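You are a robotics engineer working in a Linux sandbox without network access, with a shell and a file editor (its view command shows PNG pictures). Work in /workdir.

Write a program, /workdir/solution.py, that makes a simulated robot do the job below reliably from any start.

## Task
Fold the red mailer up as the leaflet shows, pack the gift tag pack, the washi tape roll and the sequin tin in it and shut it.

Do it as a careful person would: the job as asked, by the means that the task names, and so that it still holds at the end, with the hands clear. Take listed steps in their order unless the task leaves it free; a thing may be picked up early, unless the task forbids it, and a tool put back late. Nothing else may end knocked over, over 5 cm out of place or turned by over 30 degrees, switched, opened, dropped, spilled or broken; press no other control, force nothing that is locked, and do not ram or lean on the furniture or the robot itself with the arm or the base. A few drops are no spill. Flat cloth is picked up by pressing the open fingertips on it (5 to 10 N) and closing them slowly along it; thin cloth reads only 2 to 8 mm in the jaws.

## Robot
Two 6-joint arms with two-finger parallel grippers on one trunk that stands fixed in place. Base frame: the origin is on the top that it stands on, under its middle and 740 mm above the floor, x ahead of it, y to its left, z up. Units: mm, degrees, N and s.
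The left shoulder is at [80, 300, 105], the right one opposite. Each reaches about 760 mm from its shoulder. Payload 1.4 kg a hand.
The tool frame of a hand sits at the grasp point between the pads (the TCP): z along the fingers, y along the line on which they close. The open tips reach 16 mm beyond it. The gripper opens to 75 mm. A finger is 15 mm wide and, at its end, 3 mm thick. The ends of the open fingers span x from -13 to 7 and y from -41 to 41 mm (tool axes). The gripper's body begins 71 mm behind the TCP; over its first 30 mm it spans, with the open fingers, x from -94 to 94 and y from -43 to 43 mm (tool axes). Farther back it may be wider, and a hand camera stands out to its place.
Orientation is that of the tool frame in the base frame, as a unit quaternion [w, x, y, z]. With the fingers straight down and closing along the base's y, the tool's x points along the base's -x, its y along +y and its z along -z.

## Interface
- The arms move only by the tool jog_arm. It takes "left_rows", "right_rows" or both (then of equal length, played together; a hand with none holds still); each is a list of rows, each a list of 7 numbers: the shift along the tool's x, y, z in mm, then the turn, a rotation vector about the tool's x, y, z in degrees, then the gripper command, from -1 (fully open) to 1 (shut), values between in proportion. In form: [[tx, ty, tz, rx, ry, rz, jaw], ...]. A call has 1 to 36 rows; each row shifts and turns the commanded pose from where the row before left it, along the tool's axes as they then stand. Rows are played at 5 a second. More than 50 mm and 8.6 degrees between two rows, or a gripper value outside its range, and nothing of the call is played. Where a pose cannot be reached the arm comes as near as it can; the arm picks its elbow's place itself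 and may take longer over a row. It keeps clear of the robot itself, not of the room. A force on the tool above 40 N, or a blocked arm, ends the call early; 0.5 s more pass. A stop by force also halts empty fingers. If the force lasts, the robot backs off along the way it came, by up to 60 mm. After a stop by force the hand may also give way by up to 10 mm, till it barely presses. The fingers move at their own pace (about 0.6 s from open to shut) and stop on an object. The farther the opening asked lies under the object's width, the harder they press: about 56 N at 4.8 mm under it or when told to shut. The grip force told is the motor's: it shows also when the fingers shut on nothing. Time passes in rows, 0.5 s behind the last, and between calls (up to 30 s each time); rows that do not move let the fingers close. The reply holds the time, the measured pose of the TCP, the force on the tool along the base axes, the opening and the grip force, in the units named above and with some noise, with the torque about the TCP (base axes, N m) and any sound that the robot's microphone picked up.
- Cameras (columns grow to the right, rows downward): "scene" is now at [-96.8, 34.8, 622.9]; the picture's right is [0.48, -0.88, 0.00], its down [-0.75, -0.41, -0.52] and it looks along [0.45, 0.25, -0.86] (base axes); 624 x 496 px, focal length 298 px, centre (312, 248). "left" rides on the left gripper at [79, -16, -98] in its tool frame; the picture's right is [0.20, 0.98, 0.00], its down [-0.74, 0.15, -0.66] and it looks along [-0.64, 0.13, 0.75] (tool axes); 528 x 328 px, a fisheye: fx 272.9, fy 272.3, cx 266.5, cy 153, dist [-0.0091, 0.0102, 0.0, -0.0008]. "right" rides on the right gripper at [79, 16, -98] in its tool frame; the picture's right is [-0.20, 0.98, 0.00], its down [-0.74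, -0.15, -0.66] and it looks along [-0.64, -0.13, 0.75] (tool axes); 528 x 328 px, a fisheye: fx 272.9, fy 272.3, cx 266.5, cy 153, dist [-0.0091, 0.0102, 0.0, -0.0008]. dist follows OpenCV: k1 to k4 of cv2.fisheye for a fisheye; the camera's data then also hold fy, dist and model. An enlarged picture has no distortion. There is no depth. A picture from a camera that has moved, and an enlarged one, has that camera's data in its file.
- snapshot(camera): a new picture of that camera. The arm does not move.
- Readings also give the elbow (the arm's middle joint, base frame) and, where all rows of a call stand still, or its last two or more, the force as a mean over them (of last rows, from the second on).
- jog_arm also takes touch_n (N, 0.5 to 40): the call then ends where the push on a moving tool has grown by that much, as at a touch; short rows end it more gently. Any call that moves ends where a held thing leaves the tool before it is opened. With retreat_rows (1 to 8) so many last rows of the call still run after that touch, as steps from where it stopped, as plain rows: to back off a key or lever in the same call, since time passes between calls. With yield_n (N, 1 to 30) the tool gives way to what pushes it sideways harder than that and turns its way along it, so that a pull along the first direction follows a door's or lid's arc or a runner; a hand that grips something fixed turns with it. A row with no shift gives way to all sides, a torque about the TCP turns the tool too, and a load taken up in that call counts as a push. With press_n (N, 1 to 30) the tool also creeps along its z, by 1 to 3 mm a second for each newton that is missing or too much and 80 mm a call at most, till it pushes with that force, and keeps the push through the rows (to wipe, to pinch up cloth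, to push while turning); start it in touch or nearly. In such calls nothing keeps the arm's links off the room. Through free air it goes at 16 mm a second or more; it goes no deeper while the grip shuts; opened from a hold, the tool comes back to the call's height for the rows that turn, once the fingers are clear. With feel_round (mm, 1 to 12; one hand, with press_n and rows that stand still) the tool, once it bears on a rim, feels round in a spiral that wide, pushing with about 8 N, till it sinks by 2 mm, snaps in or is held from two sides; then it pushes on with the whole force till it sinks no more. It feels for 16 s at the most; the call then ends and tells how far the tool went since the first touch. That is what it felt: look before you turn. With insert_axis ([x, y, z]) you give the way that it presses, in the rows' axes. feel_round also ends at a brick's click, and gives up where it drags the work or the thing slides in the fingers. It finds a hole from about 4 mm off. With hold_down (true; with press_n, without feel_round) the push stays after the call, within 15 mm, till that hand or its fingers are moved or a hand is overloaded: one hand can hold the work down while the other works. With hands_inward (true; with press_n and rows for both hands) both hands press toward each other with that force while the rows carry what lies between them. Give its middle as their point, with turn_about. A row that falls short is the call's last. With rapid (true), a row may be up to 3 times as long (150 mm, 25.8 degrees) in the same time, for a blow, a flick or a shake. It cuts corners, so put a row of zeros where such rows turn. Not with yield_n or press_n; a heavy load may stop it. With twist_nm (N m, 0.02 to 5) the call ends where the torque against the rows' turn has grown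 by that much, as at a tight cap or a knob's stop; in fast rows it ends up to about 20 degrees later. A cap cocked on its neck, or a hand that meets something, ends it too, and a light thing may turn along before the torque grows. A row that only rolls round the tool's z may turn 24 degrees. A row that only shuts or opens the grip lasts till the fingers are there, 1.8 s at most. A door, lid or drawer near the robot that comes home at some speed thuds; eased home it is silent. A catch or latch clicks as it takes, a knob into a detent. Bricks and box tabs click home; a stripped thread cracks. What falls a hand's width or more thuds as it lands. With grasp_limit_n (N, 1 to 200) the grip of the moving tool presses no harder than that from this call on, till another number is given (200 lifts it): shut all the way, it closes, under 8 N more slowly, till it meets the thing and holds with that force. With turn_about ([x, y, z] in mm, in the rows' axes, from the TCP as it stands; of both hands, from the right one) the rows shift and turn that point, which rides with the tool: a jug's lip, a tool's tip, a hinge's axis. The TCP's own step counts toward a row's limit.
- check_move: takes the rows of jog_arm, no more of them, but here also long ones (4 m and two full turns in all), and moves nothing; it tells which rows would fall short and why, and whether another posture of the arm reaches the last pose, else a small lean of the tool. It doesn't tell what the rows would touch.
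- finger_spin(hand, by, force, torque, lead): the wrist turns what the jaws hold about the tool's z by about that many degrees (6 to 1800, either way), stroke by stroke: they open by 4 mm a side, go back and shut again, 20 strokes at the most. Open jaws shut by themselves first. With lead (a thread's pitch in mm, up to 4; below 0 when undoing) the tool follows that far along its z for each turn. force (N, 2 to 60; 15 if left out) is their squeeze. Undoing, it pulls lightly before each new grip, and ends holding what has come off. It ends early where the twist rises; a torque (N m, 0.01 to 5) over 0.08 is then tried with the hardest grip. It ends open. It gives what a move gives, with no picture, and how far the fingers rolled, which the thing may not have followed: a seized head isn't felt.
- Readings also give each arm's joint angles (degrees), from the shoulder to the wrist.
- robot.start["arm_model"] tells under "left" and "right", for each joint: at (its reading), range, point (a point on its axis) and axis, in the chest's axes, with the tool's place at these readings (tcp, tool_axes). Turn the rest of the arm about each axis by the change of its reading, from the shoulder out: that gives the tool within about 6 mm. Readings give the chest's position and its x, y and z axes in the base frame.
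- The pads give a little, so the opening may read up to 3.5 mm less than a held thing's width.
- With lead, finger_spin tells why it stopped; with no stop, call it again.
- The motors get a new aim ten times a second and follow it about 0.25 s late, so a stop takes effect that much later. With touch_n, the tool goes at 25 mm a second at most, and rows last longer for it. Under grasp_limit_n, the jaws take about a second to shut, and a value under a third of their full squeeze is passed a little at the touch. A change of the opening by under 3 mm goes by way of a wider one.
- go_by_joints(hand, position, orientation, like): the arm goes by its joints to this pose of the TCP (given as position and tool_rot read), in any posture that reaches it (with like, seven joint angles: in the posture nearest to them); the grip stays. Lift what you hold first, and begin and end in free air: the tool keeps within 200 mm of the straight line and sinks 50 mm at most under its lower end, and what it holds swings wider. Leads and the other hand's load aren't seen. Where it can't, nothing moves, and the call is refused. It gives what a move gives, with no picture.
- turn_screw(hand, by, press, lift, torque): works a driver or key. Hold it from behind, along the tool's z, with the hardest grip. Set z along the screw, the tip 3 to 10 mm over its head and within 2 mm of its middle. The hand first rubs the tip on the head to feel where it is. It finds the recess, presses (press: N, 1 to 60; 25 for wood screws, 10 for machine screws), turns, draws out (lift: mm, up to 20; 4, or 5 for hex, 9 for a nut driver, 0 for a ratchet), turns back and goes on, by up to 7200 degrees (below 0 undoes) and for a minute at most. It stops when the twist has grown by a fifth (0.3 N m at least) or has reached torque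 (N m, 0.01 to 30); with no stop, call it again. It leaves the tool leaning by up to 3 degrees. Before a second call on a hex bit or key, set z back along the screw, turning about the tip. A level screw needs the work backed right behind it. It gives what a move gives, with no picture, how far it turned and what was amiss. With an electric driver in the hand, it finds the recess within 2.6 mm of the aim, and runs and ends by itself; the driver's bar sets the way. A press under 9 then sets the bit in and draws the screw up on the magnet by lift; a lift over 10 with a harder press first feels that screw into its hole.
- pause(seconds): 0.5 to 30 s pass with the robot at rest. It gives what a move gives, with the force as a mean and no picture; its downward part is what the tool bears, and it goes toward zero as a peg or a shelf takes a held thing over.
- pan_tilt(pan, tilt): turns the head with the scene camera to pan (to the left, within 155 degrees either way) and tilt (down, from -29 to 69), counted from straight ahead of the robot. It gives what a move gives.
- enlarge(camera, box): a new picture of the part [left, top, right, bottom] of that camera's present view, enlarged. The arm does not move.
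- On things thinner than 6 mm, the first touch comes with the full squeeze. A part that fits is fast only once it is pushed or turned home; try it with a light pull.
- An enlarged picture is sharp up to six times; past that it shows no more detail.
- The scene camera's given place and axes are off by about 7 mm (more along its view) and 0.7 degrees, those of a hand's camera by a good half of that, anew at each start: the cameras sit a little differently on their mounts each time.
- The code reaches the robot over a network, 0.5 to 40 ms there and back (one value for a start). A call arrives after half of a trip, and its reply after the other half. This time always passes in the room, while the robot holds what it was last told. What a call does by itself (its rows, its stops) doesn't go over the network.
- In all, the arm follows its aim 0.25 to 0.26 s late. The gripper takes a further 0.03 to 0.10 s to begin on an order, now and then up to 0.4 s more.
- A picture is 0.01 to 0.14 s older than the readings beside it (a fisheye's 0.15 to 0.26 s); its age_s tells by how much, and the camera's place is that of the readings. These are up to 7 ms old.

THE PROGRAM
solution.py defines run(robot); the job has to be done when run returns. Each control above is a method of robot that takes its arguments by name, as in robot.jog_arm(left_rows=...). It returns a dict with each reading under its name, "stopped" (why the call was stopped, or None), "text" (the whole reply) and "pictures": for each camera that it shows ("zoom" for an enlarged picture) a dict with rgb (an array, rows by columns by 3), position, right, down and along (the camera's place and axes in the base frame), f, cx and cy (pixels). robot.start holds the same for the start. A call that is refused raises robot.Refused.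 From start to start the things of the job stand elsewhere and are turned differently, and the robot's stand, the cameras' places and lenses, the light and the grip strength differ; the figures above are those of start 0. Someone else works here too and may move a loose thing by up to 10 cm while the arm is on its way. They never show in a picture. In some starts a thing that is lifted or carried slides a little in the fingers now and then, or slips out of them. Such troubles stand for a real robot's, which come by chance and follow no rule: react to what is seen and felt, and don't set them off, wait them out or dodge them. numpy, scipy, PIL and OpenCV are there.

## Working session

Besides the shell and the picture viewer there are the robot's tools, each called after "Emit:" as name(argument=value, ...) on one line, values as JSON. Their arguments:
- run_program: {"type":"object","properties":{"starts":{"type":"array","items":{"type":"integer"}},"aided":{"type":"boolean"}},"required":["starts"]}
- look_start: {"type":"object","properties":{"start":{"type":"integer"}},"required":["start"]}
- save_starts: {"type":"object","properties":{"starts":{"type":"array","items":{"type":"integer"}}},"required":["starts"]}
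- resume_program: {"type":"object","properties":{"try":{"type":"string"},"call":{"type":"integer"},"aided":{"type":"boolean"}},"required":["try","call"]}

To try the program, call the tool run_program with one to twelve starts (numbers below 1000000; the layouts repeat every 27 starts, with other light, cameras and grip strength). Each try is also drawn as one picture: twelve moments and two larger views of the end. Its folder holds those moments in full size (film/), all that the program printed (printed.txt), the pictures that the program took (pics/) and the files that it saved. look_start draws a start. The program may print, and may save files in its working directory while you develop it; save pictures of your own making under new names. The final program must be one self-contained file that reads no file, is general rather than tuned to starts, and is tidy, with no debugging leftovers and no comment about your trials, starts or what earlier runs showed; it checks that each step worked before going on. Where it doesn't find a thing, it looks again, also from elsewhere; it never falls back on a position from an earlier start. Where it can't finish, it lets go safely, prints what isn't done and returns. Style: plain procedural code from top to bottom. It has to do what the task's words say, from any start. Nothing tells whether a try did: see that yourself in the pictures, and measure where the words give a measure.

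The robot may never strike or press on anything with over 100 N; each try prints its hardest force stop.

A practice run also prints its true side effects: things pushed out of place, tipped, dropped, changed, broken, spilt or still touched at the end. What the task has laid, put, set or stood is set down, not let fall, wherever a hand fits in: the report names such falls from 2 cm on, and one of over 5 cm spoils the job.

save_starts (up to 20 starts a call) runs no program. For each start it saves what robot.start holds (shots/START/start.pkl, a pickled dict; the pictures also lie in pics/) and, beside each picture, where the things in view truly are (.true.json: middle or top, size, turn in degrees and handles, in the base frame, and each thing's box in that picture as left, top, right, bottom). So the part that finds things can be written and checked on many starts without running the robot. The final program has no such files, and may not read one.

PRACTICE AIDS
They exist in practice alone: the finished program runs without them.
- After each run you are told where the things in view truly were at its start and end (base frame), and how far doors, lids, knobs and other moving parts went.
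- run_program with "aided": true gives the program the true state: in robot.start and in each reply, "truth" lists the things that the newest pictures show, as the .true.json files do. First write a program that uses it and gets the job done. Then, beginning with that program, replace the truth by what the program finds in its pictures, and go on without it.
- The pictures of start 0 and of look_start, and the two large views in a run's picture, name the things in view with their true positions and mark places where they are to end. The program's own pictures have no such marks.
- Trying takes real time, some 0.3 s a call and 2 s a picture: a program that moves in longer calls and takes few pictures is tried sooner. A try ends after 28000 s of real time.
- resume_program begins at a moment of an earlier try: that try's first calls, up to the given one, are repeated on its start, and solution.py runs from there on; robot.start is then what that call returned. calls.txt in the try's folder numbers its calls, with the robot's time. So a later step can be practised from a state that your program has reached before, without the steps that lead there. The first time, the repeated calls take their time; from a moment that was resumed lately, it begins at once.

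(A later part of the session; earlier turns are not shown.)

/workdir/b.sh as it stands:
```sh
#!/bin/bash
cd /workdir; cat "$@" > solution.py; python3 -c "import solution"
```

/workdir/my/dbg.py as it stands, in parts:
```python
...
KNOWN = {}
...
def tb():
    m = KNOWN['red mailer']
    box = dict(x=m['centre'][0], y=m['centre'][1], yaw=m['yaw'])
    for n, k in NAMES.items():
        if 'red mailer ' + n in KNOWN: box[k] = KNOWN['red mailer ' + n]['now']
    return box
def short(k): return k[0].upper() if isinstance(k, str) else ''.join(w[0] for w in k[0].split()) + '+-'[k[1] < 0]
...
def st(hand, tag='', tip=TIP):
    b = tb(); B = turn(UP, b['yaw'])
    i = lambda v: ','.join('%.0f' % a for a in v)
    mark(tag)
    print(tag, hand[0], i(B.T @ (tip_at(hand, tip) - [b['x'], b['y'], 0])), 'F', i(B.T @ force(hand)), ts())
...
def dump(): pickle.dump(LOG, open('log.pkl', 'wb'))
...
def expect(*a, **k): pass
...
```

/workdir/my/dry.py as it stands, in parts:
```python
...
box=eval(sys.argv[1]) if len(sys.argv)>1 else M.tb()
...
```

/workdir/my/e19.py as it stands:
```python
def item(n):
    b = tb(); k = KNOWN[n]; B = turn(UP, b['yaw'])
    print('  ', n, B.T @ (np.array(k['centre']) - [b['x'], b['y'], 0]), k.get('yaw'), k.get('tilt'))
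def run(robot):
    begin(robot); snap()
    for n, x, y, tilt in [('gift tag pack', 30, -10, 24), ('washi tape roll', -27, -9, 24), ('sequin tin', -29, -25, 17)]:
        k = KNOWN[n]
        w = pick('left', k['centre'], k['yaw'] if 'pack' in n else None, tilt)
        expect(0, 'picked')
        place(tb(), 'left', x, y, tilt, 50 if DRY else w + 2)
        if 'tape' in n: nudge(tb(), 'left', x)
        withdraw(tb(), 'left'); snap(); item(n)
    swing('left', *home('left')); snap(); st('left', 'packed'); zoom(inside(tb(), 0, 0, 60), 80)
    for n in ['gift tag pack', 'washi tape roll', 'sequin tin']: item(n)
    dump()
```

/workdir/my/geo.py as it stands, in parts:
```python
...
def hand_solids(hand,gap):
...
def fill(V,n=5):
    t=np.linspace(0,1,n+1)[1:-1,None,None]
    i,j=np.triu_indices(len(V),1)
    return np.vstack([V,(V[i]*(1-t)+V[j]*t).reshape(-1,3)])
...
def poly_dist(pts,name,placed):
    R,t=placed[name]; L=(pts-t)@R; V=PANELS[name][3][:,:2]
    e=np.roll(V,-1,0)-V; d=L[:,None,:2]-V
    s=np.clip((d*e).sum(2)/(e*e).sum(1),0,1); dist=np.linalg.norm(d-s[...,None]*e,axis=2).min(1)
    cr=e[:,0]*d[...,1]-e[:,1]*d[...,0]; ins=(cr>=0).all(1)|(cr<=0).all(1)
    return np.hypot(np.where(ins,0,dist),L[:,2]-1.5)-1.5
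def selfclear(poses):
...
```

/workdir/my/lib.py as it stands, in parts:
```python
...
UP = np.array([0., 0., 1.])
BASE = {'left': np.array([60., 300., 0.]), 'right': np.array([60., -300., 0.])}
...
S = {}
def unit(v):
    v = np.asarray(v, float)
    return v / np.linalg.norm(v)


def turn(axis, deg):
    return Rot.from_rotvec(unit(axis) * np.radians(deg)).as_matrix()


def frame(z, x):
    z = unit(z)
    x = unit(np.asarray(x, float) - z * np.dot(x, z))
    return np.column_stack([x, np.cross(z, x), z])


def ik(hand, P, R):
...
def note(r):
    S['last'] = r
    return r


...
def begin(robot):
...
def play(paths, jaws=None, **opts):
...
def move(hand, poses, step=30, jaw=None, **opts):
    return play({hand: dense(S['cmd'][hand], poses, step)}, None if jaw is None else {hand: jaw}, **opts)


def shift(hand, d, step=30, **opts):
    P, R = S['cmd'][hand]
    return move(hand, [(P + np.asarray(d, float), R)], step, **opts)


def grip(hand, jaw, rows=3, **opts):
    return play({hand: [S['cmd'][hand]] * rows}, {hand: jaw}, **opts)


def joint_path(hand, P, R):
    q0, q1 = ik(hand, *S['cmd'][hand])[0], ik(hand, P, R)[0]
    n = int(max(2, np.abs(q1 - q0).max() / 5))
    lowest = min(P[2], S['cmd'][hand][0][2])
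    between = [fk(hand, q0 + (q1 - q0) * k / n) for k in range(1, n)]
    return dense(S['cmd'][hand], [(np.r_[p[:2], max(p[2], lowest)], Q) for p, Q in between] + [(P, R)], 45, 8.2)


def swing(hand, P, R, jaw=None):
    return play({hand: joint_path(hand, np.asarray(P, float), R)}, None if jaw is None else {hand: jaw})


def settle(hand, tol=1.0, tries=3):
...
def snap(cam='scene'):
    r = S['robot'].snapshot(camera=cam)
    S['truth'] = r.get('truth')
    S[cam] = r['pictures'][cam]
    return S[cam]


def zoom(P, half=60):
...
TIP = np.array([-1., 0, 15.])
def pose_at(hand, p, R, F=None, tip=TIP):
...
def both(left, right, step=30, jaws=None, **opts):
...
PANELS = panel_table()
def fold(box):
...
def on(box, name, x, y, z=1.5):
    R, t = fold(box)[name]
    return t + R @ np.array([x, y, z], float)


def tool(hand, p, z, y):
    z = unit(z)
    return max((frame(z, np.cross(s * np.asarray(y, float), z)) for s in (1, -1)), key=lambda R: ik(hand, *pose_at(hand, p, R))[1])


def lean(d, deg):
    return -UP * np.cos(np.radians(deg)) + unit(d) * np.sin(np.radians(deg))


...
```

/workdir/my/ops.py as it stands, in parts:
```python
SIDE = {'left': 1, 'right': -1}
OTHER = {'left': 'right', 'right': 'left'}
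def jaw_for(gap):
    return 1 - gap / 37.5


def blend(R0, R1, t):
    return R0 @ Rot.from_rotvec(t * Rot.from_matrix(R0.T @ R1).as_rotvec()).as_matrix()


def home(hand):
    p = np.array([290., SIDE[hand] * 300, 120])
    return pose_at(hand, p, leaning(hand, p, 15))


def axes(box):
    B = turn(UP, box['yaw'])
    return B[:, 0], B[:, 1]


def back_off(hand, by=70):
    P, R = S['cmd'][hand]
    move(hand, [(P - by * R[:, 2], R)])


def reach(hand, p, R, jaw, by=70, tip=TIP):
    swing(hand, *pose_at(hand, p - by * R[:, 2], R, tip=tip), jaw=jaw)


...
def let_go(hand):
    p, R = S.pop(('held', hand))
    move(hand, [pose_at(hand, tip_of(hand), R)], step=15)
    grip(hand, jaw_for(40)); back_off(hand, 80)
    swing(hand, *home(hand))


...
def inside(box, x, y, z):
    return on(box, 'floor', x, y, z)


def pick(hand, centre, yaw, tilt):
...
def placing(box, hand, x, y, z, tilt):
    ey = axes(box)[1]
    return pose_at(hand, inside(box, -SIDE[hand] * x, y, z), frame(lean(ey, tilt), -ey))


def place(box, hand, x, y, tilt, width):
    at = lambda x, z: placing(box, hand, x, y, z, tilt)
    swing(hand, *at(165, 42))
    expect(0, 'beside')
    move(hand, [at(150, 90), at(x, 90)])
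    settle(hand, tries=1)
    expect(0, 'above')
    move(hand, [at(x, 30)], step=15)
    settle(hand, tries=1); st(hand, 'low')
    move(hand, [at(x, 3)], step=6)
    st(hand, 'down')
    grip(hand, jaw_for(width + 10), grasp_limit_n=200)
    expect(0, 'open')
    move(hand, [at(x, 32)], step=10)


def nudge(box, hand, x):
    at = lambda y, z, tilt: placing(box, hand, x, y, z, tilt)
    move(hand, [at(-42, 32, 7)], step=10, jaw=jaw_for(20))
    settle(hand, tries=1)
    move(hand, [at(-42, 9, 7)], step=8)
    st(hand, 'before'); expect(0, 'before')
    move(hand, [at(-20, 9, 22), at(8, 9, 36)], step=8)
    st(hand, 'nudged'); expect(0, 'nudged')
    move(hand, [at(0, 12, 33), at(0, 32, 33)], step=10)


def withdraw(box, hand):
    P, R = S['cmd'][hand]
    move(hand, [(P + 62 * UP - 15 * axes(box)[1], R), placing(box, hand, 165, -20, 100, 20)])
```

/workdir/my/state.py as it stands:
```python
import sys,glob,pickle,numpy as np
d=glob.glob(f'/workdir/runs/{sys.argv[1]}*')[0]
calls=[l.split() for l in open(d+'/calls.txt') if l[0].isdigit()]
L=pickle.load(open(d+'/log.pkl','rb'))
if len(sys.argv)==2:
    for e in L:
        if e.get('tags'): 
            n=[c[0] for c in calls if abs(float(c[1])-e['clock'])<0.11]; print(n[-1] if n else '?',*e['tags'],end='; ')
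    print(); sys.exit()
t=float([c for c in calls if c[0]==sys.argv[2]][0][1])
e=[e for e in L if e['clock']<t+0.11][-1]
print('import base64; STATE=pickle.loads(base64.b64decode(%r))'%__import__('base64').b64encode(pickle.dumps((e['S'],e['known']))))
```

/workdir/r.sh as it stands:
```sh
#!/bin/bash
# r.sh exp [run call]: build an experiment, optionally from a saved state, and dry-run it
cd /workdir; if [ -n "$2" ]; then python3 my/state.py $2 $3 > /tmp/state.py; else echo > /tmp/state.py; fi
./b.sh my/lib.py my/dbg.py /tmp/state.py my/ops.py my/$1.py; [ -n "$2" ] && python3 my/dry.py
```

View /workdir/runs/059_start0/film.png

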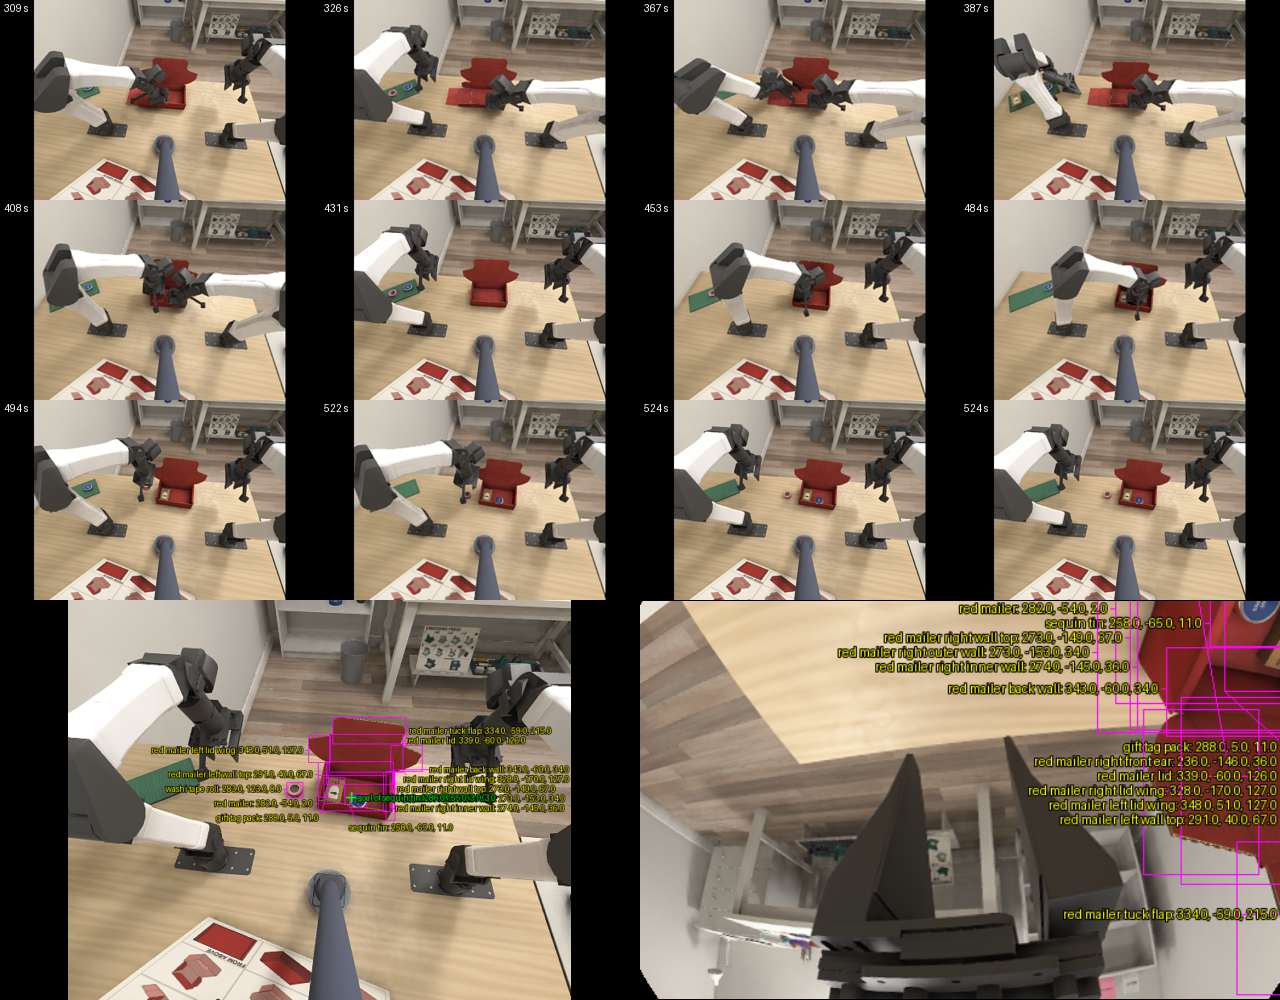

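```bash
cd /workdir && python3 - <<'E'
s=open('my/ops.py').read()
a=s.index('def place(box'); 
s=s[:a]+'''def place(box, hand, x, y, tilt, width):
    at = lambda x, y, z, more=0: placing(box, hand, x, y, z, tilt + more)
    over = min(y, 0) - 25
    swing(hand, *at(190, over, 42))
    expect(0, 'beside')
    move(hand, [at(175, over, 95), at(x, over, 95)])
    expect(0, 'above')
    move(hand, [at(x, y - 5, 75, 4)])
    settle(hand, tries=1)
    expect(0, 'above')
    move(hand, [at(x, y, 28)], step=15)
    settle(hand, tries=1); st(hand, 'low')
    move(hand, [at(x, y, 3)], step=6)
    st(hand, 'down')
    grip(hand, jaw_for(width + 10), grasp_limit_n=200)
    expect(0, 'open')
    move(hand, [at(x, y, 34)], step=10)


def nudge(box, hand, y, tilt):
    at = lambda x, z: placing(box, hand, x, y, z, tilt)
    move(hand, [at(-20, 34)], step=10, jaw=1)
    settle(hand, tries=1)
    move(hand, [at(-20, 11)], step=8)
    st(hand, 'before'); expect(0, 'before')
    move(hand, [at(19, 11)], step=6)
    settle(hand, tries=1)
    st(hand, 'nudged'); expect(0, 'nudged')
    move(hand, [at(8, 12), at(8, 34)], step=10)


def withdraw(box, hand):
    P, R = S['cmd'][hand]
    ex, ey = axes(box)
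    P = P + 40 * UP - 8 * ey
    out = P + 25 * UP - (20 + max(0, (P - inside(box, 0, 0, 0)) @ ey)) * ey
    move(hand, [(P, R), (out, R), (out - SIDE[hand] * 190 * ex, R)])
'''
open('my/ops.py','w').write(s)
s=open('my/e19.py').read()
s=s.replace("[('gift tag pack', 30, -10, 24), ('washi tape roll', -27, -9, 24), ('sequin tin', -29, -25, 17)]","[('gift tag pack', 20, -4, 30), ('washi tape roll', -14, 25, 42), ('sequin tin', -30, -27, 18)]")
s=s.replace("else None, tilt)","else None, min(tilt, 32))").replace("if 'tape' in n: nudge(tb(), 'left', x)","if 'pack' in n: nudge(tb(), 'left', y, tilt)")
open('my/e19.py','w').write(s)
E
./r.sh e19 058 272 | grep -v '^ \|^down\|^grip' | sed 's/| r q=.*| self/| self/' | cut -c1-260
```

```text
picked | l q=[ 73   7 115  33 -17  32] sl=55 |  | self r.cam-upper 74
beside | l q=[-41 -27 142  41  20 -39] sl=33 |  | self r.cam-upper 74
above | l q=[-64   6 102  58  27 -63] sl=30 |  | self r.cam-upper 74
above | l q=[-63   7 107  50  30 -60] sl=38 |  | self r.cam-upper 74
open | l q=[-60  14 116  36  26 -59] sl=52 | rack/top-1 9, rack/inner-1 9 | self r.cam-upper 74
before | l q=[-63  20 105  41  27 -62] sl=47 |  | self r.cam-upper 74
nudged | l q=[-60  13 114  37  26 -59] sl=51 |  | self r.cam-upper 74
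picked | l q=[ 55  -7 131  24   0   0] sl=44 |  | self r.cam-upper 74
beside | l q=[-49 -34 150  35  31 -43] sl=25 |  | self r.cam-upper 74
above | l q=[-71  11 101  54  40 -68] sl=34 |  | self r.cam-upper 74
above | l q=[-66  13 105  41  42 -60] sl=46 |  | self r.cam-upper 74
open | l q=[-64  19 112  28  38 -59] sl=50 | fing+1/lid 10, fing-1/lid 10, stalk/front 11 | self r.cam-upper 74
picked | l q=[ 39   1 119  42   0   0] sl=46 |  | self r.cam-upper 74
beside | l q=[-38 -22 137  51  11 -38] sl=37 |  | self r.cam-upper 74
above | l q=[-65  20  84  69  17 -66] sl=19 |  | self r.cam-upper 74
above | l q=[-64  20  89  62  20 -64] sl=26 |  | self r.cam-upper 74
open | l q=[-62  25  98  49  16 -62] sl=39 | fing+1/front 9, fing-1/front 9, fing-1/top+1 10, fing-1/inner+1 10, rack/top+1 11, rack/inner+1 11 | self r.cam-upper 74
calls 47 rows 290
```

```bash
cd /workdir && cat >> my/ops.py <<'E'


def hold_box(box, hand, goal):
    ex, ey = axes(box)
    m = -SIDE[hand]
    p = inside(box, 45 * m, -63, 42)
    R = tool(hand, p, lean(-m * ex, 32), ey)
    reach(hand, p, R, jaw_for(50), 55)
    move(hand, [pose_at(hand, p, R)], step=15)
    settle(hand, tries=1)
    grip(hand, 1)
    p, R = inside(goal, 45 * m, -63, 42), turn(UP, goal['yaw'] - box['yaw']) @ R
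    move(hand, [pose_at(hand, p + 2 * UP, R)], step=15)
    settle(hand, tries=1)
    move(hand, [pose_at(hand, p, R, -8 * UP)] * 2, step=10)
    S['held', hand] = p, R
    st(hand, 'held'); expect(0, 'held', **goal)


def fold_wing(box, hand, far=165):
    ex, ey = axes(box)
    m = -SIDE[hand]
    wing = 'wing', m
    spot = lambda a, r, off=0: on({**box, wing: a, 'lid': 6 * np.cos(np.radians(a)) * (off < 5)}, wing, m * (87 + r), 188, -off)
    R = frame(lean(-m * ex, 56), -ey)
    swung = lambda a: turn(UP, -m * np.clip((a - 30) / 2.4, 0, 46)) @ R
    start = box.get(wing, 0)
    reach(hand, spot(start, 44, 18), swung(start), 1, 60)
    move(hand, [pose_at(hand, spot(start, 44, 18), swung(start))])
    settle(hand, tries=1)
    st(hand, 'by'); expect(0, 'by')
    for group in [(20, 45), (70, 95), (120, 140), (155, far)]:
        move(hand, [pose_at(hand, spot(a, 40), swung(a), 4 * unit(spot(a, 40, -1) - spot(a, 40))) for a in group], step=8)
        st(hand, 'wing'); expect(0, 'wing', **{'wing_' + 'pm'[m < 0]: group[-1]})
    note(S['robot'].pause(seconds=5)); st(hand, '5s')
    move(hand, [pose_at(hand, spot(a, r), swung(a)) for a, r in [(140, 42), (115, 44), (90, 46), (60, 52)]], step=12)
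    back_off(hand, 50)
    st(hand, 'free'); expect(0, 'free', **{'wing_' + 'pm'[m < 0]: 92})


def fold_tuck(box, worker):
    holder, m = OTHER[worker], -SIDE[worker]
    ex, ey = axes(box)
    p = on(box, 'tuck', 50 * m, 276)
    R = tool(worker, p, lean(-m * ex, 50), ey)

    def at(lid, tuck, F=None):
        shape = {**box, 'lid': lid, 'tuck': tuck}
        return pose_at(worker, on(shape, 'tuck', 50 * m, 276), turn(ex, box['back'] + lid + tuck - 90) @ R, F)

    reach(worker, p, R, jaw_for(60), 60)
    move(worker, [pose_at(worker, p, R)], step=15)
    settle(worker, tries=1)
    grip(worker, 1)
    st(worker, 'pinched'); expect(0, 'pinched')
    for group in [[(0, 15), (0, 30), (0, 50)], [(0, 70), (2, 90), (4, 102)]]:
        move(worker, [at(*a) for a in group], step=10)
        st(worker, 'tuck'); expect(0, 'tuck', lid=group[-1][0], tuck=group[-1][1])
    move(worker, [at(14, 80)], step=10)
    expect(0, 'tuck', lid=14, tuck=80)
    let_go(holder); st(worker, 'alone')
    for lid in (25, 36, 48):
        move(worker, [at(lid, 102 - lid, -3 * UP)], step=8)
        st(worker, 'lower'); expect(0, 'lower', lid=lid, tuck=102 - lid)


def tuck_in(box, pusher):
    presser, m = OTHER[pusher], -SIDE[pusher]
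    ex, ey = axes(box)
    shape = lambda lid, tuck=0: {**box, 'lid': lid, 'tuck': tuck}
    A = tool(presser, on(shape(48), 'lid', 0, 182), lean(m * ex, 38), ey)
    B = frame(lean(0.8 * ey - 0.6 * m * ex, 58), -UP)
    on_lid = lambda lid, n, off=0, r=55: pose_at(presser, on(shape(lid), 'lid', 0, 126.5 + r, -off), A, n * fold(shape(lid))['lid'][0][:, 2])
    on_tuck = lambda lid, tuck, r, n, off=0: pose_at(pusher, on(shape(lid, tuck), 'tuck', 0, 245.7 + r, -off), B, n * fold(shape(lid, tuck))['tuck'][0][:, 2])
    reach(presser, on(shape(48), 'lid', 0, 182, -14), A, 1, 50)
    move(presser, [on_lid(48, 0, 14)])
    settle(presser, tries=1)
    move(presser, [on_lid(48, 0, 3), on_lid(48, 3, 3)], step=8)
    st(presser, 'on lid'); expect(0, 'on lid')
    grip(pusher, jaw_for(30)); back_off(pusher, 60)
    st(presser, 'released'); expect(0, 'released'); snap()
    swing(pusher, *on_tuck(48, 52, 42, 0, 45), jaw=1)
    move(pusher, [on_tuck(48, 52, 42, 0, 14)])
    settle(pusher, tries=1)
    st(pusher, 'over'); expect(0, 'over')
    for group in [(58, 70), (82, 94), (104, 112)]:
        move(pusher, [on_tuck(48, t, 42, (t - 50) / 12) for t in group], step=6)
        st(pusher, 'fold'); expect(0, 'fold', tuck=group[-1])
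    snap()
    for lid, tuck, r in [(58, 112, 40), (66, 110, 32), (73, 106, 22)]:
        both(*[[p] for p in (on_lid(lid, 6), on_tuck(lid, tuck, r, 4))[::SIDE[presser]]], step=4)
        st(pusher, 'enter'); expect(0, 'enter', lid=lid, tuck=tuck)
    move(pusher, [on_tuck(73, 106, 18, 0, 12)], step=8); back_off(pusher, 60)
    st(presser, 'in'); snap()
    move(presser, [on_lid(82, 8), on_lid(92, 12)], step=5)
    st(presser, 'shut'); expect(0, 'shut', lid=90, tuck=90)
    note(S['robot'].pause(seconds=10)); st(presser, '10s')
    move(presser, [on_lid(90, 0), on_lid(90, 0, 50)], step=10)
    st(presser, 'off')
    play({h: joint_path(h, *home(h)) for h in BASE})
    note(S['robot'].pause(seconds=10)); snap(); st(presser, 'end')
E
cat > my/e20.py <<'E'
GOAL = dict(x=275, y=0, yaw=270)
def item(n):
    b = tb(); k = KNOWN[n]; B = turn(UP, b['yaw'])
    print('  ', n, B.T @ (np.array(k['centre']) - [b['x'], b['y'], 0]), k.get('yaw'), k.get('tilt'))
def ts():
    b = tb(); m = KNOWN['red mailer']
    return f"({b['x']:.0f},{b['y']:.0f},{b['yaw']:.0f}" + (f" t{m['tilt']:.0f} z{m['centre'][2]:.0f}" if m['tilt'] or m['centre'][2] > 2 else '') + ') ' + ' '.join(f'{short(k)}{v:.0f}' for k, v in b.items() if k in ('lid','tuck',('wing',1),('wing',-1)))
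def pack():
    for n, x, y, tilt in [('gift tag pack', 20, -4, 30), ('washi tape roll', -14, 25, 42), ('sequin tin', -30, -27, 18)]:
        k = KNOWN[n]
        w = pick('left', k['centre'], k['yaw'] if 'pack' in n else None, min(tilt, 32))
        place(tb(), 'left', x, y, tilt, 50 if DRY else w + 2)
        if 'pack' in n: nudge(tb(), 'left', y, tilt)
        withdraw(tb(), 'left'); snap(); item(n)
    swing('left', *home('left')); snap(); st('left', 'packed'); zoom(inside(tb(), 0, 0, 60), 80)
    for n in ['gift tag pack', 'washi tape roll', 'sequin tin']: item(n)
def wings():
    hold_box(tb(), 'left', GOAL); snap()
    fold_wing(tb(), 'right'); swing('right', *home('right')); let_go('left'); snap(); st('left', 'wing1')
    hold_box(tb(), 'right', GOAL); snap()
    fold_wing(tb(), 'left'); snap(); st('left', 'wing2')
def run(robot):
    begin(robot); snap()
    if not DRY: pack()
    wings()
    fold_tuck(tb(), 'left'); snap(); st('left', 'lowered')
    tuck_in(tb(), 'left'); zoom(inside(tb(), 0, 0, 60), 80)
    dump()
E
./r.sh e20 058 272 | sed 's/  */ /g' | cut -c1-250
```

```text
held | l q=[-52 -10 132 31 -19 33] sl=43 | fing+1/front -1, fing-1/front -1 | r q=[ 0 -15 114 65 0 0] sl=23 | | self r.cam-upper 74
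by | l q=[-52 -10 132 31 -19 33] sl=43 | fing+1/front -1, fing-1/front -1 | r q=[ 3 14 103 58 56 6] sl=30 | | self l.cam-upper 114
wing | l q=[-52 -10 132 31 -19 33] sl=43 | fing+1/front -1, fing-1/front -1 | r q=[ 6 -3 123 42 54 22] sl=34 | fing+1/wing+1 -1, fing-1/wing+1 -1 | self l.body-r.fing 111
wing | l q=[-52 -10 132 31 -19 33] sl=43 | fing+1/front -1, fing-1/front -1 | r q=[ 17 -23 142 15 37 60] sl=33 | fing+1/wing+1 -1, fing-1/wing+1 -1 | self l.body-r.fing 79
wing | l q=[-52 -10 132 31 -19 33] sl=43 | fing+1/front -1, fing-1/front -1 | r q=[ 31 -27 146 5 11 83] sl=29 | fing+1/lid 6, fing+1/wing+1 -1, fing-1/lid 9, fing-1/wing+1 -1 | self l.body-r.cam 39
wing | l q=[-52 -10 132 31 -19 33] sl=43 | fing+1/front -1, fing-1/front -1 | r q=[ 31 -22 143 3 11 83] sl=32 | fing+1/lid -1, fing+1/wing+1 -1, fing-1/lid -1, fing-1/wing+1 -1 | self l.body-r.cam 30
free | l q=[-52 -10 132 31 -19 33] sl=43 | fing+1/front -1, fing-1/front -1 | r q=[ -3 -13 125 54 55 17] sl=33 | | self r.cam-upper 97
held | l q=[ 0 -15 114 65 0 0] sl=23 | | r q=[ 52 -10 132 31 19 -33] sl=43 | fing+1/front -1, fing-1/front -1 | self l.cam-upper 74
by | l q=[ -3 15 102 58 -56 -6] sl=30 | | r q=[ 52 -10 132 31 19 -33] sl=43 | fing+1/front -1, fing-1/front -1 | self r.cam-upper 114
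wing | l q=[ -6 -3 123 42 -54 -22] sl=34 | fing+1/wing-1 -1, fing-1/wing-1 -1 | r q=[ 52 -10 132 31 19 -33] sl=43 | fing+1/front -1, fing-1/front -1 | self l.fing-r.body 111
wing | l q=[-17 -23 142 15 -37 -60] sl=33 | fing+1/wing-1 -1, fing-1/wing-1 -1 | r q=[ 52 -10 132 31 19 -33] sl=43 | fing+1/front -1, fing-1/front -1 | self l.fing-r.body 79
wing | l q=[-31 -27 146 5 -11 -83] sl=29 | fing+1/lid 9, fing+1/wing-1 -1, fing-1/lid 6, fing-1/wing-1 -1 | r q=[ 52 -10 132 31 19 -33] sl=43 | fing+1/front -1, fing-1/front -1 | self l.cam-r.body 39
wing | l q=[-31 -22 143 3 -11 -83] sl=32 | fing+1/lid -1, fing+1/wing-1 -1, fing-1/lid -1, fing-1/wing-1 -1 | r q=[ 52 -10 132 31 19 -33] sl=43 | fing+1/front -1, fing-1/front -1 | self l.cam-r.body 30
free | l q=[ 3 -13 125 54 -55 -17] sl=33 | | r q=[ 52 -10 132 31 19 -33] sl=43 | fing+1/front -1, fing-1/front -1 | self l.cam-upper 97
pinched | l q=[-27 0 89 62 -43 51] sl=26 | fing+1/tuck -1, fing-1/tuck -1 | r q=[ 52 -10 132 31 19 -33] sl=43 | fing+1/front -1, fing-1/front -1 | self l.fing-r.body 91
tuck | l q=[-46 -34 136 12 -10 63] sl=39 | fing+1/tuck -1, fing-1/tuck -1 | r q=[ 52 -10 132 31 19 -33] sl=43 | fing+1/front -1, fing-1/front -1 | self l.body-r.m5 65
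UNREACH left 8 9 (array([ -56. , 6.2, 177. , -104. , 4.7, 103.9]), np.float64(-15.959009832818367))
tuck | l q=[ -56 6 177 -104 5 104] sl=-16 | fing+1/tuck -1, fing-1/tuck -1, fing-1/wing-1 -0 | r q=[ 52 -10 132 31 19 -33] sl=43 | fing+1/front -1, fing-1/front -1, body/tuck 9 | self l.body-r.body 11
UNREACH left 0 3 (array([-58.9, -5.4, 177.4, -90.2, 8.1, 101. ]), np.float64(-2.3632713126575595))
tuck | l q=[-65 -27 175 -62 14 94] sl=-0 | fing+1/tuck -1, fing-1/tuck -1 | r q=[ 52 -10 132 31 19 -33] sl=43 | fing+1/front -1, fing-1/front -1, rack/tuck 2, body/tuck -1, body/wing+1 0, motor/tuck 8 | self l.body-r.body 20
!! line 864 loaded left q=[-71. 0. 182. -96. 20. 102.] slack -8
UNREACH left 3 4 (array([ -70.8, -0.2, 181.4, -100. , 19.8, 102.8]), np.float64(-11.966616708996185))
lower | l q=[ -71 0 181 -100 20 103] sl=-12 | fing+1/tuck -1, fing-1/tuck -1 | r q=[ 0 -15 114 65 0 0] sl=23 | | self l.motor-upper 60
UNREACH left 2 3 (array([ -78.2, 13. , 183.2, -115.4, 27.2, 104.1]), np.float64(-27.409661378183472))
lower | l q=[ -78 13 183 -115 27 104] sl=-27 | fing+1/tuck -1, fing-1/tuck -1 | r q=[ 0 -15 114 65 0 0] sl=23 | | self l.motor-upper 48
UNREACH left 3 4 (array([ -85.6, 34.6, 183.4, -138. , 34.5, 105.6]), np.float64(-49.971938224752705))
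lower | l q=[ -86 35 183 -138 35 106] sl=-50 | fing+1/tuck -1, fing-1/tuck -1 | r q=[ 0 -15 114 65 0 0] sl=23 | | self l.motor-upper 31
on lid | l q=[ -86 35 183 -138 35 106] sl=-50 | fing+1/tuck -1, fing-1/tuck -1 | r q=[ 43 4 106 42 27 -40] sl=46 | fing+1/lid -1, fing-1/lid 0 | self l.motor-upper 31
UNREACH left 0 3 (array([ -85.6, 34.6, 183.4, -138. , 34.5, 105.6]), np.float64(-49.971938224752705))
UNREACH left 1 2 (array([-106.2, 108. , 188.4, -220.7, 54.7, 111.6]), np.float64(-132.66127138826442))
!! line 865 self l.motor-upper -22
released | l q=[-106 108 188 -221 55 112] sl=-133 | fore/table -12 | r q=[ 43 4 106 42 27 -40] sl=46 | fing+1/lid -1, fing-1/lid 0 | self l.motor-upper -51
UNREACH left 1 50 (array([-105.3, 111.5, 190.5, -224.1, 54. , 106. ]), np.float64(-136.0634472864766))
over | l q=[-81 -23 130 24 36 -27] sl=45 | fing+1/tuck 11, fing-1/tuck 11 | r q=[ 43 4 106 42 27 -40] sl=46 | fing+1/lid -1, fing-1/lid 0 | self l.body-r.body 41
fold | l q=[-79 -22 136 16 35 -25] sl=39 | fing+1/tuck -1, fing-1/tuck -1 | r q=[ 43 4 106 42 27 -40] sl=46 | fing+1/lid -1, fing-1/lid 0 | self l.body-r.body 28
fold | l q=[-76 -21 139 11 32 -23] sl=36 | fing+1/tuck -1, fing-1/tuck -1 | r q=[ 43 4 106 42 27 -40] sl=46 | fing+1/lid -1, fing-1/lid 0 | self l.body-r.body 17
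!! line 865 self l.body-r.body 6
fold | l q=[-73 -20 140 8 30 -21] sl=35 | fing+1/lid 11, fing+1/tuck -1, fing-1/tuck -1 | r q=[ 43 4 106 42 27 -40] sl=46 | fing+1/lid -1, fing-1/lid 0 | self l.body-r.body 6
enter | l q=[-75 -19 143 4 31 -22] sl=32 | fing+1/lid 6, fing+1/tuck -1, fing-1/lid 9, fing-1/tuck -1 | r q=[ 44 3 109 39 26 -39] sl=49 | fing+1/lid -1, fing-1/lid -1 | self l.body-r.body 3
enter | l q=[-75 -18 144 3 32 -23] sl=31 | fing+1/lid 0, fing+1/tuck -1, fing-1/lid 2, fing-1/tuck -1 | r q=[ 45 3 111 37 26 -39] sl=51 | fing+1/lid -1, fing-1/lid -1 | self l.body-r.body 3
enter | l q=[-76 -18 145 2 32 -23] sl=30 | fing+1/front 8, fing+1/lid -0, fing+1/tuck -1, fing-1/front 8, fing-1/lid 1, fing-1/tuck -1 | r q=[ 45 3 113 36 26 -38] sl=52 | fing+1/lid -1, fing-1/lid -1 | self l.body-r.body 3
shut | l q=[-89 -30 141 24 42 -35] sl=34 | | r q=[ 45 3 116 31 26 -38] sl=57 | fing+1/lid -1, fing-1/lid -1 | self l.body-r.body 65
calls 63 rows 396
```

```bash
cd /workdir && cat > my/t.py <<'E'
import sys;sys.path.insert(0,'/workdir/my')
from geo import *
for X,Y in [(280,0),(290,-40)]:
  box=dict(x=X,y=Y,yaw=270,front=90,back=90)
  for s in (1,-1):
    box.update({('front ear',s):90,('back ear',s):90,('outer',s):90,('top',s):90,('inner',s):90,('wing',s):92})
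  B=turn(UP,270); ex,ey=B[:,0],B[:,1]; m=-1
  so=hand_solids('left',3); fp=np.vstack([fill(so[k],10) for k in('fing+1','fing-1')]); bp=np.vstack([fill(V,6) for k,V in so.items() if 'fing' not in k])
  for ln in (60,70,80,90,100):
    for sg in (1,-1):
      z=lean(-m*ex,ln); R=frame(z,np.cross(sg*ey,z)); row=[]
      for L,T in [(0,0),(0,50),(0,102),(25,77),(48,54),(48,105),(66,108)]:
        sh={**box,'lid':L,'tuck':T}; P,Q=pose_at('left',on(sh,'tuck',60*m,282),turn(ex,L+T)@R); q,sl=ik('left',P,Q); pl=fold(sh)
        w=poly_dist(P+fp@Q.T,('wing',m),pl).min(); b=min(poly_dist(P+bp@Q.T,n,pl).min() for n in PANELS)
        row.append('%4.0f/%2.0f/%2.0f/%3.0f'%(sl,min(w,99),min(b,99),(P+bp@Q.T)[:,2].min()))
      print(X,Y,ln,'cam up' if R[2,0]>0 else 'cam dn',' '.join(row))
E
python3 my/t.py
```

```text
280 0 60 cam dn   33/43/61/194   35/36/61/169   -2/ 1/43/103  -10/20/49/ 92  -72/34/51/ 64  -95/-1/-0/-40  -96/-1/10/-89
280 0 60 cam up    4/25/60/182   13/19/60/149    8/ 0/47/119   -2/11/54/108  -16/17/51/ 80  -92/-1/29/-10 -105/-1/29/-61
280 0 70 cam dn   24/42/60/169   32/33/60/153    1/ 0/45/106   -8/18/52/ 94  -69/32/51/ 66  -90/-1/10/-21  -92/-1/19/-62
280 0 70 cam up   -2/19/61/162   12/13/61/135   13/ 1/50/123    4/ 6/55/112   -6/12/51/ 83  -73/-1/36/ -0  -94/-1/36/-50
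280 0 80 cam dn   15/40/60/146   26/30/60/138    5/-0/52/109   -5/15/55/ 98  -15/28/51/ 69  -77/-1/26/ -8  -81/-1/31/-38
280 0 80 cam up  -20/10/60/144    6/ 7/60/123   18/-1/54/127   11/ 2/55/116    1/ 6/51/ 87  -41/-1/43/ 13  -67/-1/41/-35
280 0 90 cam dn   10/36/60/125   13/26/58/124   11/-1/55/113    1/13/56/101  -10/24/53/ 73  -37/-1/43/  9  -56/-1/43/-20
280 0 90 cam up  -62/ 1/54/128  -12/ 0/55/113   10/-1/55/131   12/-0/55/120    8/ 0/53/ 91    8/-1/51/ 29   -3/-1/43/-17
280 0 100 cam dn  -16/30/52/107  -35/21/53/113  -17/-1/52/116   -1/10/53/105   -1/19/53/ 77  -55/-1/50/ 24  -38/-1/46/ -3
280 0 100 cam up  -31/-1/37/109  -60/-1/43/101    1/-1/49/134    3/-1/47/123    5/-1/44/ 95   14/-1/49/ 48   11/-1/46/  4
290 -40 60 cam dn   37/43/61/194   39/36/61/169    5/ 1/43/103   -2/20/49/ 92  -28/34/51/ 64  -81/-1/-0/-40  -84/-1/10/-89
290 -40 60 cam up   -7/25/60/182    8/19/60/149   10/ 0/47/119    3/11/54/108  -13/17/51/ 80  -76/-1/29/-10  -90/-1/29/-61
290 -40 70 cam dn   28/42/60/169   35/33/60/153    7/ 0/45/106   -2/18/52/ 94  -20/32/51/ 66  -74/-1/10/-21  -78/-1/19/-62
290 -40 70 cam up  -16/19/61/162    6/13/61/135   14/ 1/50/123    9/ 6/55/112   -4/12/51/ 83  -56/-1/36/ -0  -76/-1/36/-50
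290 -40 80 cam dn   21/40/60/146   31/30/60/138   11/-0/52/109    1/15/55/ 98   -9/28/51/ 69  -59/-1/26/ -8  -66/-1/31/-38
290 -40 80 cam up  -34/10/60/144    1/ 7/60/123   20/-1/54/127   16/ 2/55/116    4/ 6/51/ 87  -26/-1/43/ 13  -48/-1/41/-35
290 -40 90 cam dn   17/36/60/125   21/26/58/124   16/-1/55/113    6/13/56/101   -3/24/53/ 73  -35/-1/43/  9  -56/-1/43/-20
290 -40 90 cam up  -62/ 1/54/128  -12/ 0/55/113   16/-1/55/131   20/-0/55/120   13/ 0/53/ 91   13/-1/51/ 29   -0/-1/43/-17
290 -40 100 cam dn    2/30/52/107   -1/21/53/113    6/-1/52/116    9/10/53/105    3/19/53/ 77  -55/-1/50/ 24  -49/-1/46/ -3
290 -40 100 cam up  -37/-1/37/109  -41/-1/43/101    7/-1/49/134   10/-1/47/123   13/-1/44/ 95   21/-1/49/ 48   14/-1/46/  4
```

```bash
cd /workdir && grep -ho ' L-[0-9]*' runs/*/printed.txt | sort | uniq -c | sort -k2 | tail -30 | tr '\n' ' '; grep -ho ' T-[0-9]*' runs/*/printed.txt | sort -u | tr '\n' ' '; cat > my/t.py <<'E'
import sys;sys.path.insert(0,'/workdir/my')
from geo import *
box=dict(x=280,y=0,yaw=270,front=90,back=90)
for s in (1,-1):
    box.update({('front ear',s):90,('back ear',s):90,('outer',s):90,('top',s):90,('inner',s):90,('wing',s):92})
B=turn(UP,270); ex,ey=B[:,0],B[:,1]
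def cloud(h):
    p=np.vstack([fill(V,6) for V in hand_solids(h,0).values()]); d=np.linalg.norm(p-TIP,axis=1); return p[d>22],d[d>22]
CL={h:cloud(h) for h in BASE}
names=['front','back','lid','tuck',('top',1),('top',-1),('wing',1),('wing',-1)]
def ori(h,az,ln,roll):
    d=turn(UP,az)@[1,0,0]; z=lean(d,ln); return frame(z,turn(z,roll)@-d)
def score(h,R,sh,p):
    P,R=pose_at(h,p,R); sl=ik(h,P,R)[1]
    if sl<8: return -99
    pts=P+CL[h][0]@R.T; pl=sh
    d=np.min([poly_dist(pts,n,pl) for n in names],0)
    return min((d/np.minimum(CL[h][1],60)*40).min(),pts[:,2].min()-5,sl)
shape=lambda L,T:{**box,'lid':L,'tuck':T}
def cands(h,states,azs):
    st=[(fold(s),p) for s,p in states]; out=[]
    for az in azs:
        for ln in (15,30,45,60):
            for roll in range(-120,121,30):
                R=ori(h,az,ln,roll); c=99
                for pl,p in st:
                    c=min(c,score(h,R,pl,p))
                    if c<5: break
                if c>=5: out.append((round(c),az,ln,roll))
    return sorted(out)[::-1]
sa=[(shape(L,100),on(shape(L,100),'lid',0,182,-2)) for L in (45,70,90)]
sb=[(shape(L,T),on(shape(L,T),'tuck',0,245.7+r,-2)) for L,T,r in [(48,65,42),(48,112,42),(72,106,24)]]
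sc=[(shape(L,T),on(shape(L,T),'tuck',0,245.7+r,-2)) for L,T,r in [(-5,50,40),(15,68,40),(48,65,42)]]
A=cands('right',sa,(60,75,90,105,120)); Bc=cands('left',sb,(-75,-60,-45,-30,-15)); C=cands('left',sc,(-105,-90,-75,-60,-45))
print('C',C[:15]); print(len(A),len(Bc))
res=[]
for a in A:
    for b in Bc:
        c=min(selfclear({'right':pose_at('right',sa[i][1],ori('right',*a[1:])),'left':pose_at('left',sb[j][1],ori('left',*b[1:]))})[1] for i,j in((0,1),(1,2)))
        res.append((min(c/2.5,a[0],b[0]),c,a,b))
for r in sorted(res)[::-1][:15]: print(r)
E
time python3 my/t.py
```

```text
      1  L-5       1  L-7  T-1  T-10  T-13  T-14  T-15  T-26  T-28  T-3  T-4  T-6 C [(14, -75, 30, -30), (13, -60, 30, -30), (12, -75, 30, 0), (12, -105, 45, 30), (11, -75, 30, 30), (11, -75, 30, -60), (11, -90, 45, -30), (11, -105, 45, 0), (10, -45, 30, 0), (10, -45, 30, -90), (10, -60, 30, 30), (10, -60, 30, 0), (10, -60, 30, -60), (10, -90, 45, 30), (10, -90, 30, 30)]
78 32
(13.6, 34, (19, 120, 45, 30), (15, -15, 60, 60))
(13.6, 34, (15, 120, 30, 0), (15, -15, 60, 60))
(13.2, 33, (19, 120, 45, 30), (21, -30, 60, 60))
(13.2, 33, (19, 120, 45, 30), (20, -30, 60, 90))
(13.2, 33, (18, 120, 45, 60), (21, -30, 60, 60))
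(13.2, 33, (18, 120, 45, 60), (15, -15, 60, 60))
(13.2, 33, (18, 105, 30, 0), (15, -15, 60, 60))
(13.2, 33, (16, 105, 45, 30), (15, -15, 60, 60))
(13.2, 33, (15, 120, 30, 30), (21, -30, 60, 60))
(13.2, 33, (15, 120, 30, 30), (15, -15, 60, 60))
(13.2, 33, (15, 120, 30, 0), (21, -30, 60, 60))
(13.2, 33, (15, 120, 30, 0), (20, -30, 60, 90))
(13.2, 33, (14, 120, 30, 60), (15, -15, 60, 60))
(13.2, 33, (14, 105, 45, 0), (15, -15, 60, 60))
(12.8, 32, (19, 120, 45, 30), (19, -15, 45, 90))
real	0m26.499s
user	0m25.925s
sys	0m0.618s
```

```bash
cd /workdir && python3 - <<'E'
s=open('my/ops.py').read()
a=s.index('def fold_tuck(box'); 
s=s[:a]+'''def fold_tuck(box, hand):
    m = -SIDE[hand]
    ex, ey = axes(box)
    p = on(box, 'tuck', 55 * m, 278)
    R = frame(lean(-m * ex, 66), -UP)

    def at(lid, tuck, F=None):
        shape = {**box, 'lid': lid, 'tuck': tuck}
        return pose_at(hand, on(shape, 'tuck', 55 * m, 278), turn(ex, box['back'] + lid + tuck - 90) @ R, F)

    reach(hand, p, R, jaw_for(60), 60)
    move(hand, [pose_at(hand, p, R)], step=15)
    settle(hand, tries=1)
    grip(hand, 1)
    st(hand, 'pinched'); expect(0, 'pinched')
    for group in [[(-4, 15), (-8, 30), (-12, 50)], [(-16, 70), (-20, 90), (-22, 104)]]:
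        move(hand, [at(*a) for a in group], step=10)
        st(hand, 'tuck'); expect(0, 'tuck', lid=group[-1][0], tuck=group[-1][1])
    note(S['robot'].pause(seconds=5)); st(hand, '5s')
    move(hand, [at(-12, 80), at(0, 52)], step=12)
    grip(hand, jaw_for(40)); back_off(hand, 60)
    st(hand, 'free'); expect(0, 'free', lid=0, tuck=50)


def pointing(way, azimuth, tilt, roll):
    d = turn(UP, azimuth) @ way
    return frame(lean(d, tilt), turn(lean(d, tilt), roll) @ -d)


def shut(box, pusher):
    presser, s = OTHER[pusher], SIDE[pusher]
    ex, ey = axes(box)
    shape = lambda lid, tuck=0: {**box, 'lid': lid, 'tuck': tuck}
    A, B, C = pointing(ey, 120 * s, 45, 30 * s), pointing(ey, -30 * s, 60, 60 * s), pointing(ey, -60 * s, 32, 20 * s)
    on_lid = lambda lid, n, off=0, r=55: pose_at(presser, on(shape(lid), 'lid', 0, 126.5 + r, -off), A, n * fold(shape(lid))['lid'][0][:, 2])
    on_tuck = lambda lid, tuck, r, n, t=1, off=0: pose_at(pusher, on(shape(lid, tuck), 'tuck', 0, 245.7 + r, -off), blend(C, B, t), n * fold(shape(lid, tuck))['tuck'][0][:, 2])
    L, T = box['lid'], box['tuck']
    P, R = on_tuck(L, T, 38, 0, 0, 3)
    swing(pusher, P + 30 * UP, R, jaw=1)
    move(pusher, [(P + 14 * UP, R)])
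    settle(pusher, tries=1)
    st(pusher, 'over'); expect(0, 'over')
    for group in [[(L, T, 0), (L + 6, T + 10, 0), (15, 66, 0.1)], [(26, 66, 0.3), (37, 65, 0.5), (48, 65, 0.7)]]:
        move(pusher, [on_tuck(lid, tuck, 38, 2, t) for lid, tuck, t in group], step=6)
        st(pusher, 'lower'); expect(0, 'lower', lid=group[-1][0], tuck=group[-1][1])
    snap(); box = tb()
    reach(presser, on(shape(48), 'lid', 0, 182, -16), A, 1, 50)
    move(presser, [on_lid(48, 0, 16)])
    settle(presser, tries=1)
    move(presser, [on_lid(48, 0, 3), on_lid(48, 3, 2)], step=8)
    st(presser, 'on lid'); expect(0, 'on lid')
    for group in [(72, 80), (88, 96), (104, 112)]:
        move(pusher, [on_tuck(48, t, 40, (t - 50) / 12) for t in group], step=6)
        st(pusher, 'fold'); expect(0, 'fold', tuck=group[-1])
    snap()
    for lid, tuck, r in [(58, 112, 40), (66, 110, 32), (73, 106, 22)]:
        both(*[[p] for p in (on_lid(lid, 6), on_tuck(lid, tuck, r, 4))[::SIDE[presser]]], step=4)
        st(pusher, 'enter'); expect(0, 'enter', lid=lid, tuck=tuck)
    move(pusher, [on_tuck(73, 106, 18, 0, 1, 12)], step=8); back_off(pusher, 60)
    st(presser, 'in'); snap()
    move(presser, [on_lid(82, 8), on_lid(92, 12)], step=5)
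    st(presser, 'shut'); expect(0, 'shut', lid=90, tuck=90)
    note(S['robot'].pause(seconds=10)); st(presser, '10s')
    move(presser, [on_lid(90, 0), on_lid(90, 0, 50)], step=10)
    st(presser, 'off')
    play({h: joint_path(h, *home(h)) for h in BASE})
    note(S['robot'].pause(seconds=10)); snap(); st(presser, 'end')
'''
open('my/ops.py','w').write(s)
s=open('my/e20.py').read()
s=s.replace("""    fold_tuck(tb(), 'left'); snap(); st('left', 'lowered')
    tuck_in(tb(), 'left');""","""    fold_tuck(tb(), 'left'); let_go('right'); snap(); st('left', 'creased')
    shut(tb(), 'left');""")
s=s.replace("hold_box(tb(), 'right', GOAL)","hold_box(tb(), 'right', dict(x=285, y=-15, yaw=270))")
open('my/e20.py','w').write(s)
E
./r.sh e20 058 272 | sed 's/  */ /g' | cut -c1-220 | tail -n +15
```

```text
pinched | l q=[-22 -4 103 41 -58 45] sl=30 | fing+1/tuck -1, fing-1/tuck -1 | r q=[ 48 -11 133 33 21 -37] sl=42 | fing+1/front -1, fing-1/front -1 | self l.fing-r.body 94
tuck | l q=[-27 -21 130 7 -44 60] sl=44 | fing+1/tuck -1, fing-1/tuck -1 | r q=[ 48 -11 133 33 21 -37] sl=42 | fing+1/front -1, fing-1/front -1 | self l.fing-r.body 98
tuck | l q=[-31 -16 159 -49 -35 85] sl=16 | fing+1/tuck -1, fing+1/wing-1 9, fing-1/tuck -1, fing-1/wing-1 -1 | r q=[ 48 -11 133 33 21 -37] sl=42 | fing+1/front -1, fing-1/front -1 | self l.body-r.body 52
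free | l q=[-21 -43 143 12 -47 71] sl=32 | | r q=[ 48 -11 133 33 21 -37] sl=42 | fing+1/front -1, fing-1/front -1 | self l.fing-r.body 110
over | l q=[-52 12 68 68 -4 27] sl=20 | fing+1/tuck 11, fing-1/tuck 9 | r q=[ 0 -15 114 65 0 0] sl=23 | | self r.cam-upper 74
lower | l q=[-59 1 91 54 3 22] sl=34 | fing+1/tuck -1, fing-1/tuck -1 | r q=[ 0 -15 114 65 0 0] sl=23 | | self r.cam-upper 74
lower | l q=[-82 -9 122 27 34 18] sl=53 | fing+1/tuck -1, fing-1/tuck -1 | r q=[ 0 -15 114 65 0 0] sl=23 | | self r.cam-upper 74
UNREACH right 17 18 (array([ 27.3, 27. , 67.6, 88. , 44.9, -63.8]), np.float64(-0.023302886767311293))
on lid | l q=[-82 -9 122 27 34 18] sl=53 | fing+1/tuck -1, fing-1/tuck -1 | r q=[ 33 23 84 70 45 -55] sl=18 | fing+1/lid -1, fing-1/lid -1 | self l.fing-r.fing 54
fold | l q=[-86 -8 131 13 46 23] sl=42 | fing+1/tuck -1, fing-1/tuck -1 | r q=[ 33 23 84 70 45 -55] sl=18 | fing+1/lid -1, fing-1/lid -1 | self l.fing-r.fing 49
fold | l q=[-85 -7 132 10 45 25] sl=43 | fing+1/tuck -1, fing-1/tuck -1 | r q=[ 33 23 84 70 45 -55] sl=18 | fing+1/lid -1, fing-1/lid -1 | self l.fing-r.fing 41
fold | l q=[-83 -6 133 6 43 27] sl=42 | fing+1/tuck -1, fing-1/tuck -1 | r q=[ 33 23 84 70 45 -55] sl=18 | fing+1/lid -1, fing-1/lid -1 | self l.fing-r.fing 31
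enter | l q=[-84 -4 136 3 44 26] sl=39 | fing+1/tuck -1, fing-1/tuck -1 | r q=[ 34 21 88 66 45 -54] sl=22 | fing+1/lid -1, fing-1/lid -1 | self l.fing-r.fing 30
enter | l q=[-84 -3 137 1 45 25] sl=38 | fing+1/tuck -1, fing-1/tuck -1 | r q=[ 34 21 91 64 45 -54] sl=24 | fing+1/lid -1, fing-1/lid -1 | self l.fing-r.fing 29
enter | l q=[-85 -3 138 1 45 25] sl=37 | fing+1/lid 10, fing+1/tuck -1, fing-1/front 10, fing-1/tuck -1 | r q=[ 34 20 93 63 45 -54] sl=25 | fing+1/lid -1, fing-1/lid -1 | self l.fing-r.fing 29
!! line 871 self l.m5-pole 2
shut | l q=[-98 -11 133 24 53 10] sl=35 | | r q=[ 35 21 96 58 45 -53] sl=30 | fing+1/lid -1, fing-1/lid -1 | self l.m5-pole 2
calls 61 rows 373
```

```bash
cd /workdir && python3 - <<'E'
s=open('my/ops.py').read()
s=s.replace("reach(presser, on(shape(48), 'lid', 0, 182, -16), A, 1, 50)","reach(presser, on(shape(48), 'lid', -60 * -s, 182, -24), A, 1, 10)")
s=s.replace("-60 * -s","60 * s")
s=s.replace("move(pusher, [on_tuck(73, 106, 18, 0, 1, 12)], step=8); back_off(pusher, 60)","move(pusher, [on_tuck(73, 106, 18, 0, 1, 14)], step=8); shift(pusher, 20 * UP - 15 * ey - 70 * s * ex)")
open('my/ops.py','w').write(s)
E
./r.sh e20 058 272 | sed 's/  */ /g' | cut -c1-220 | grep '!!\|UNRE\|calls'
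```

```text
calls 61 rows 371
```

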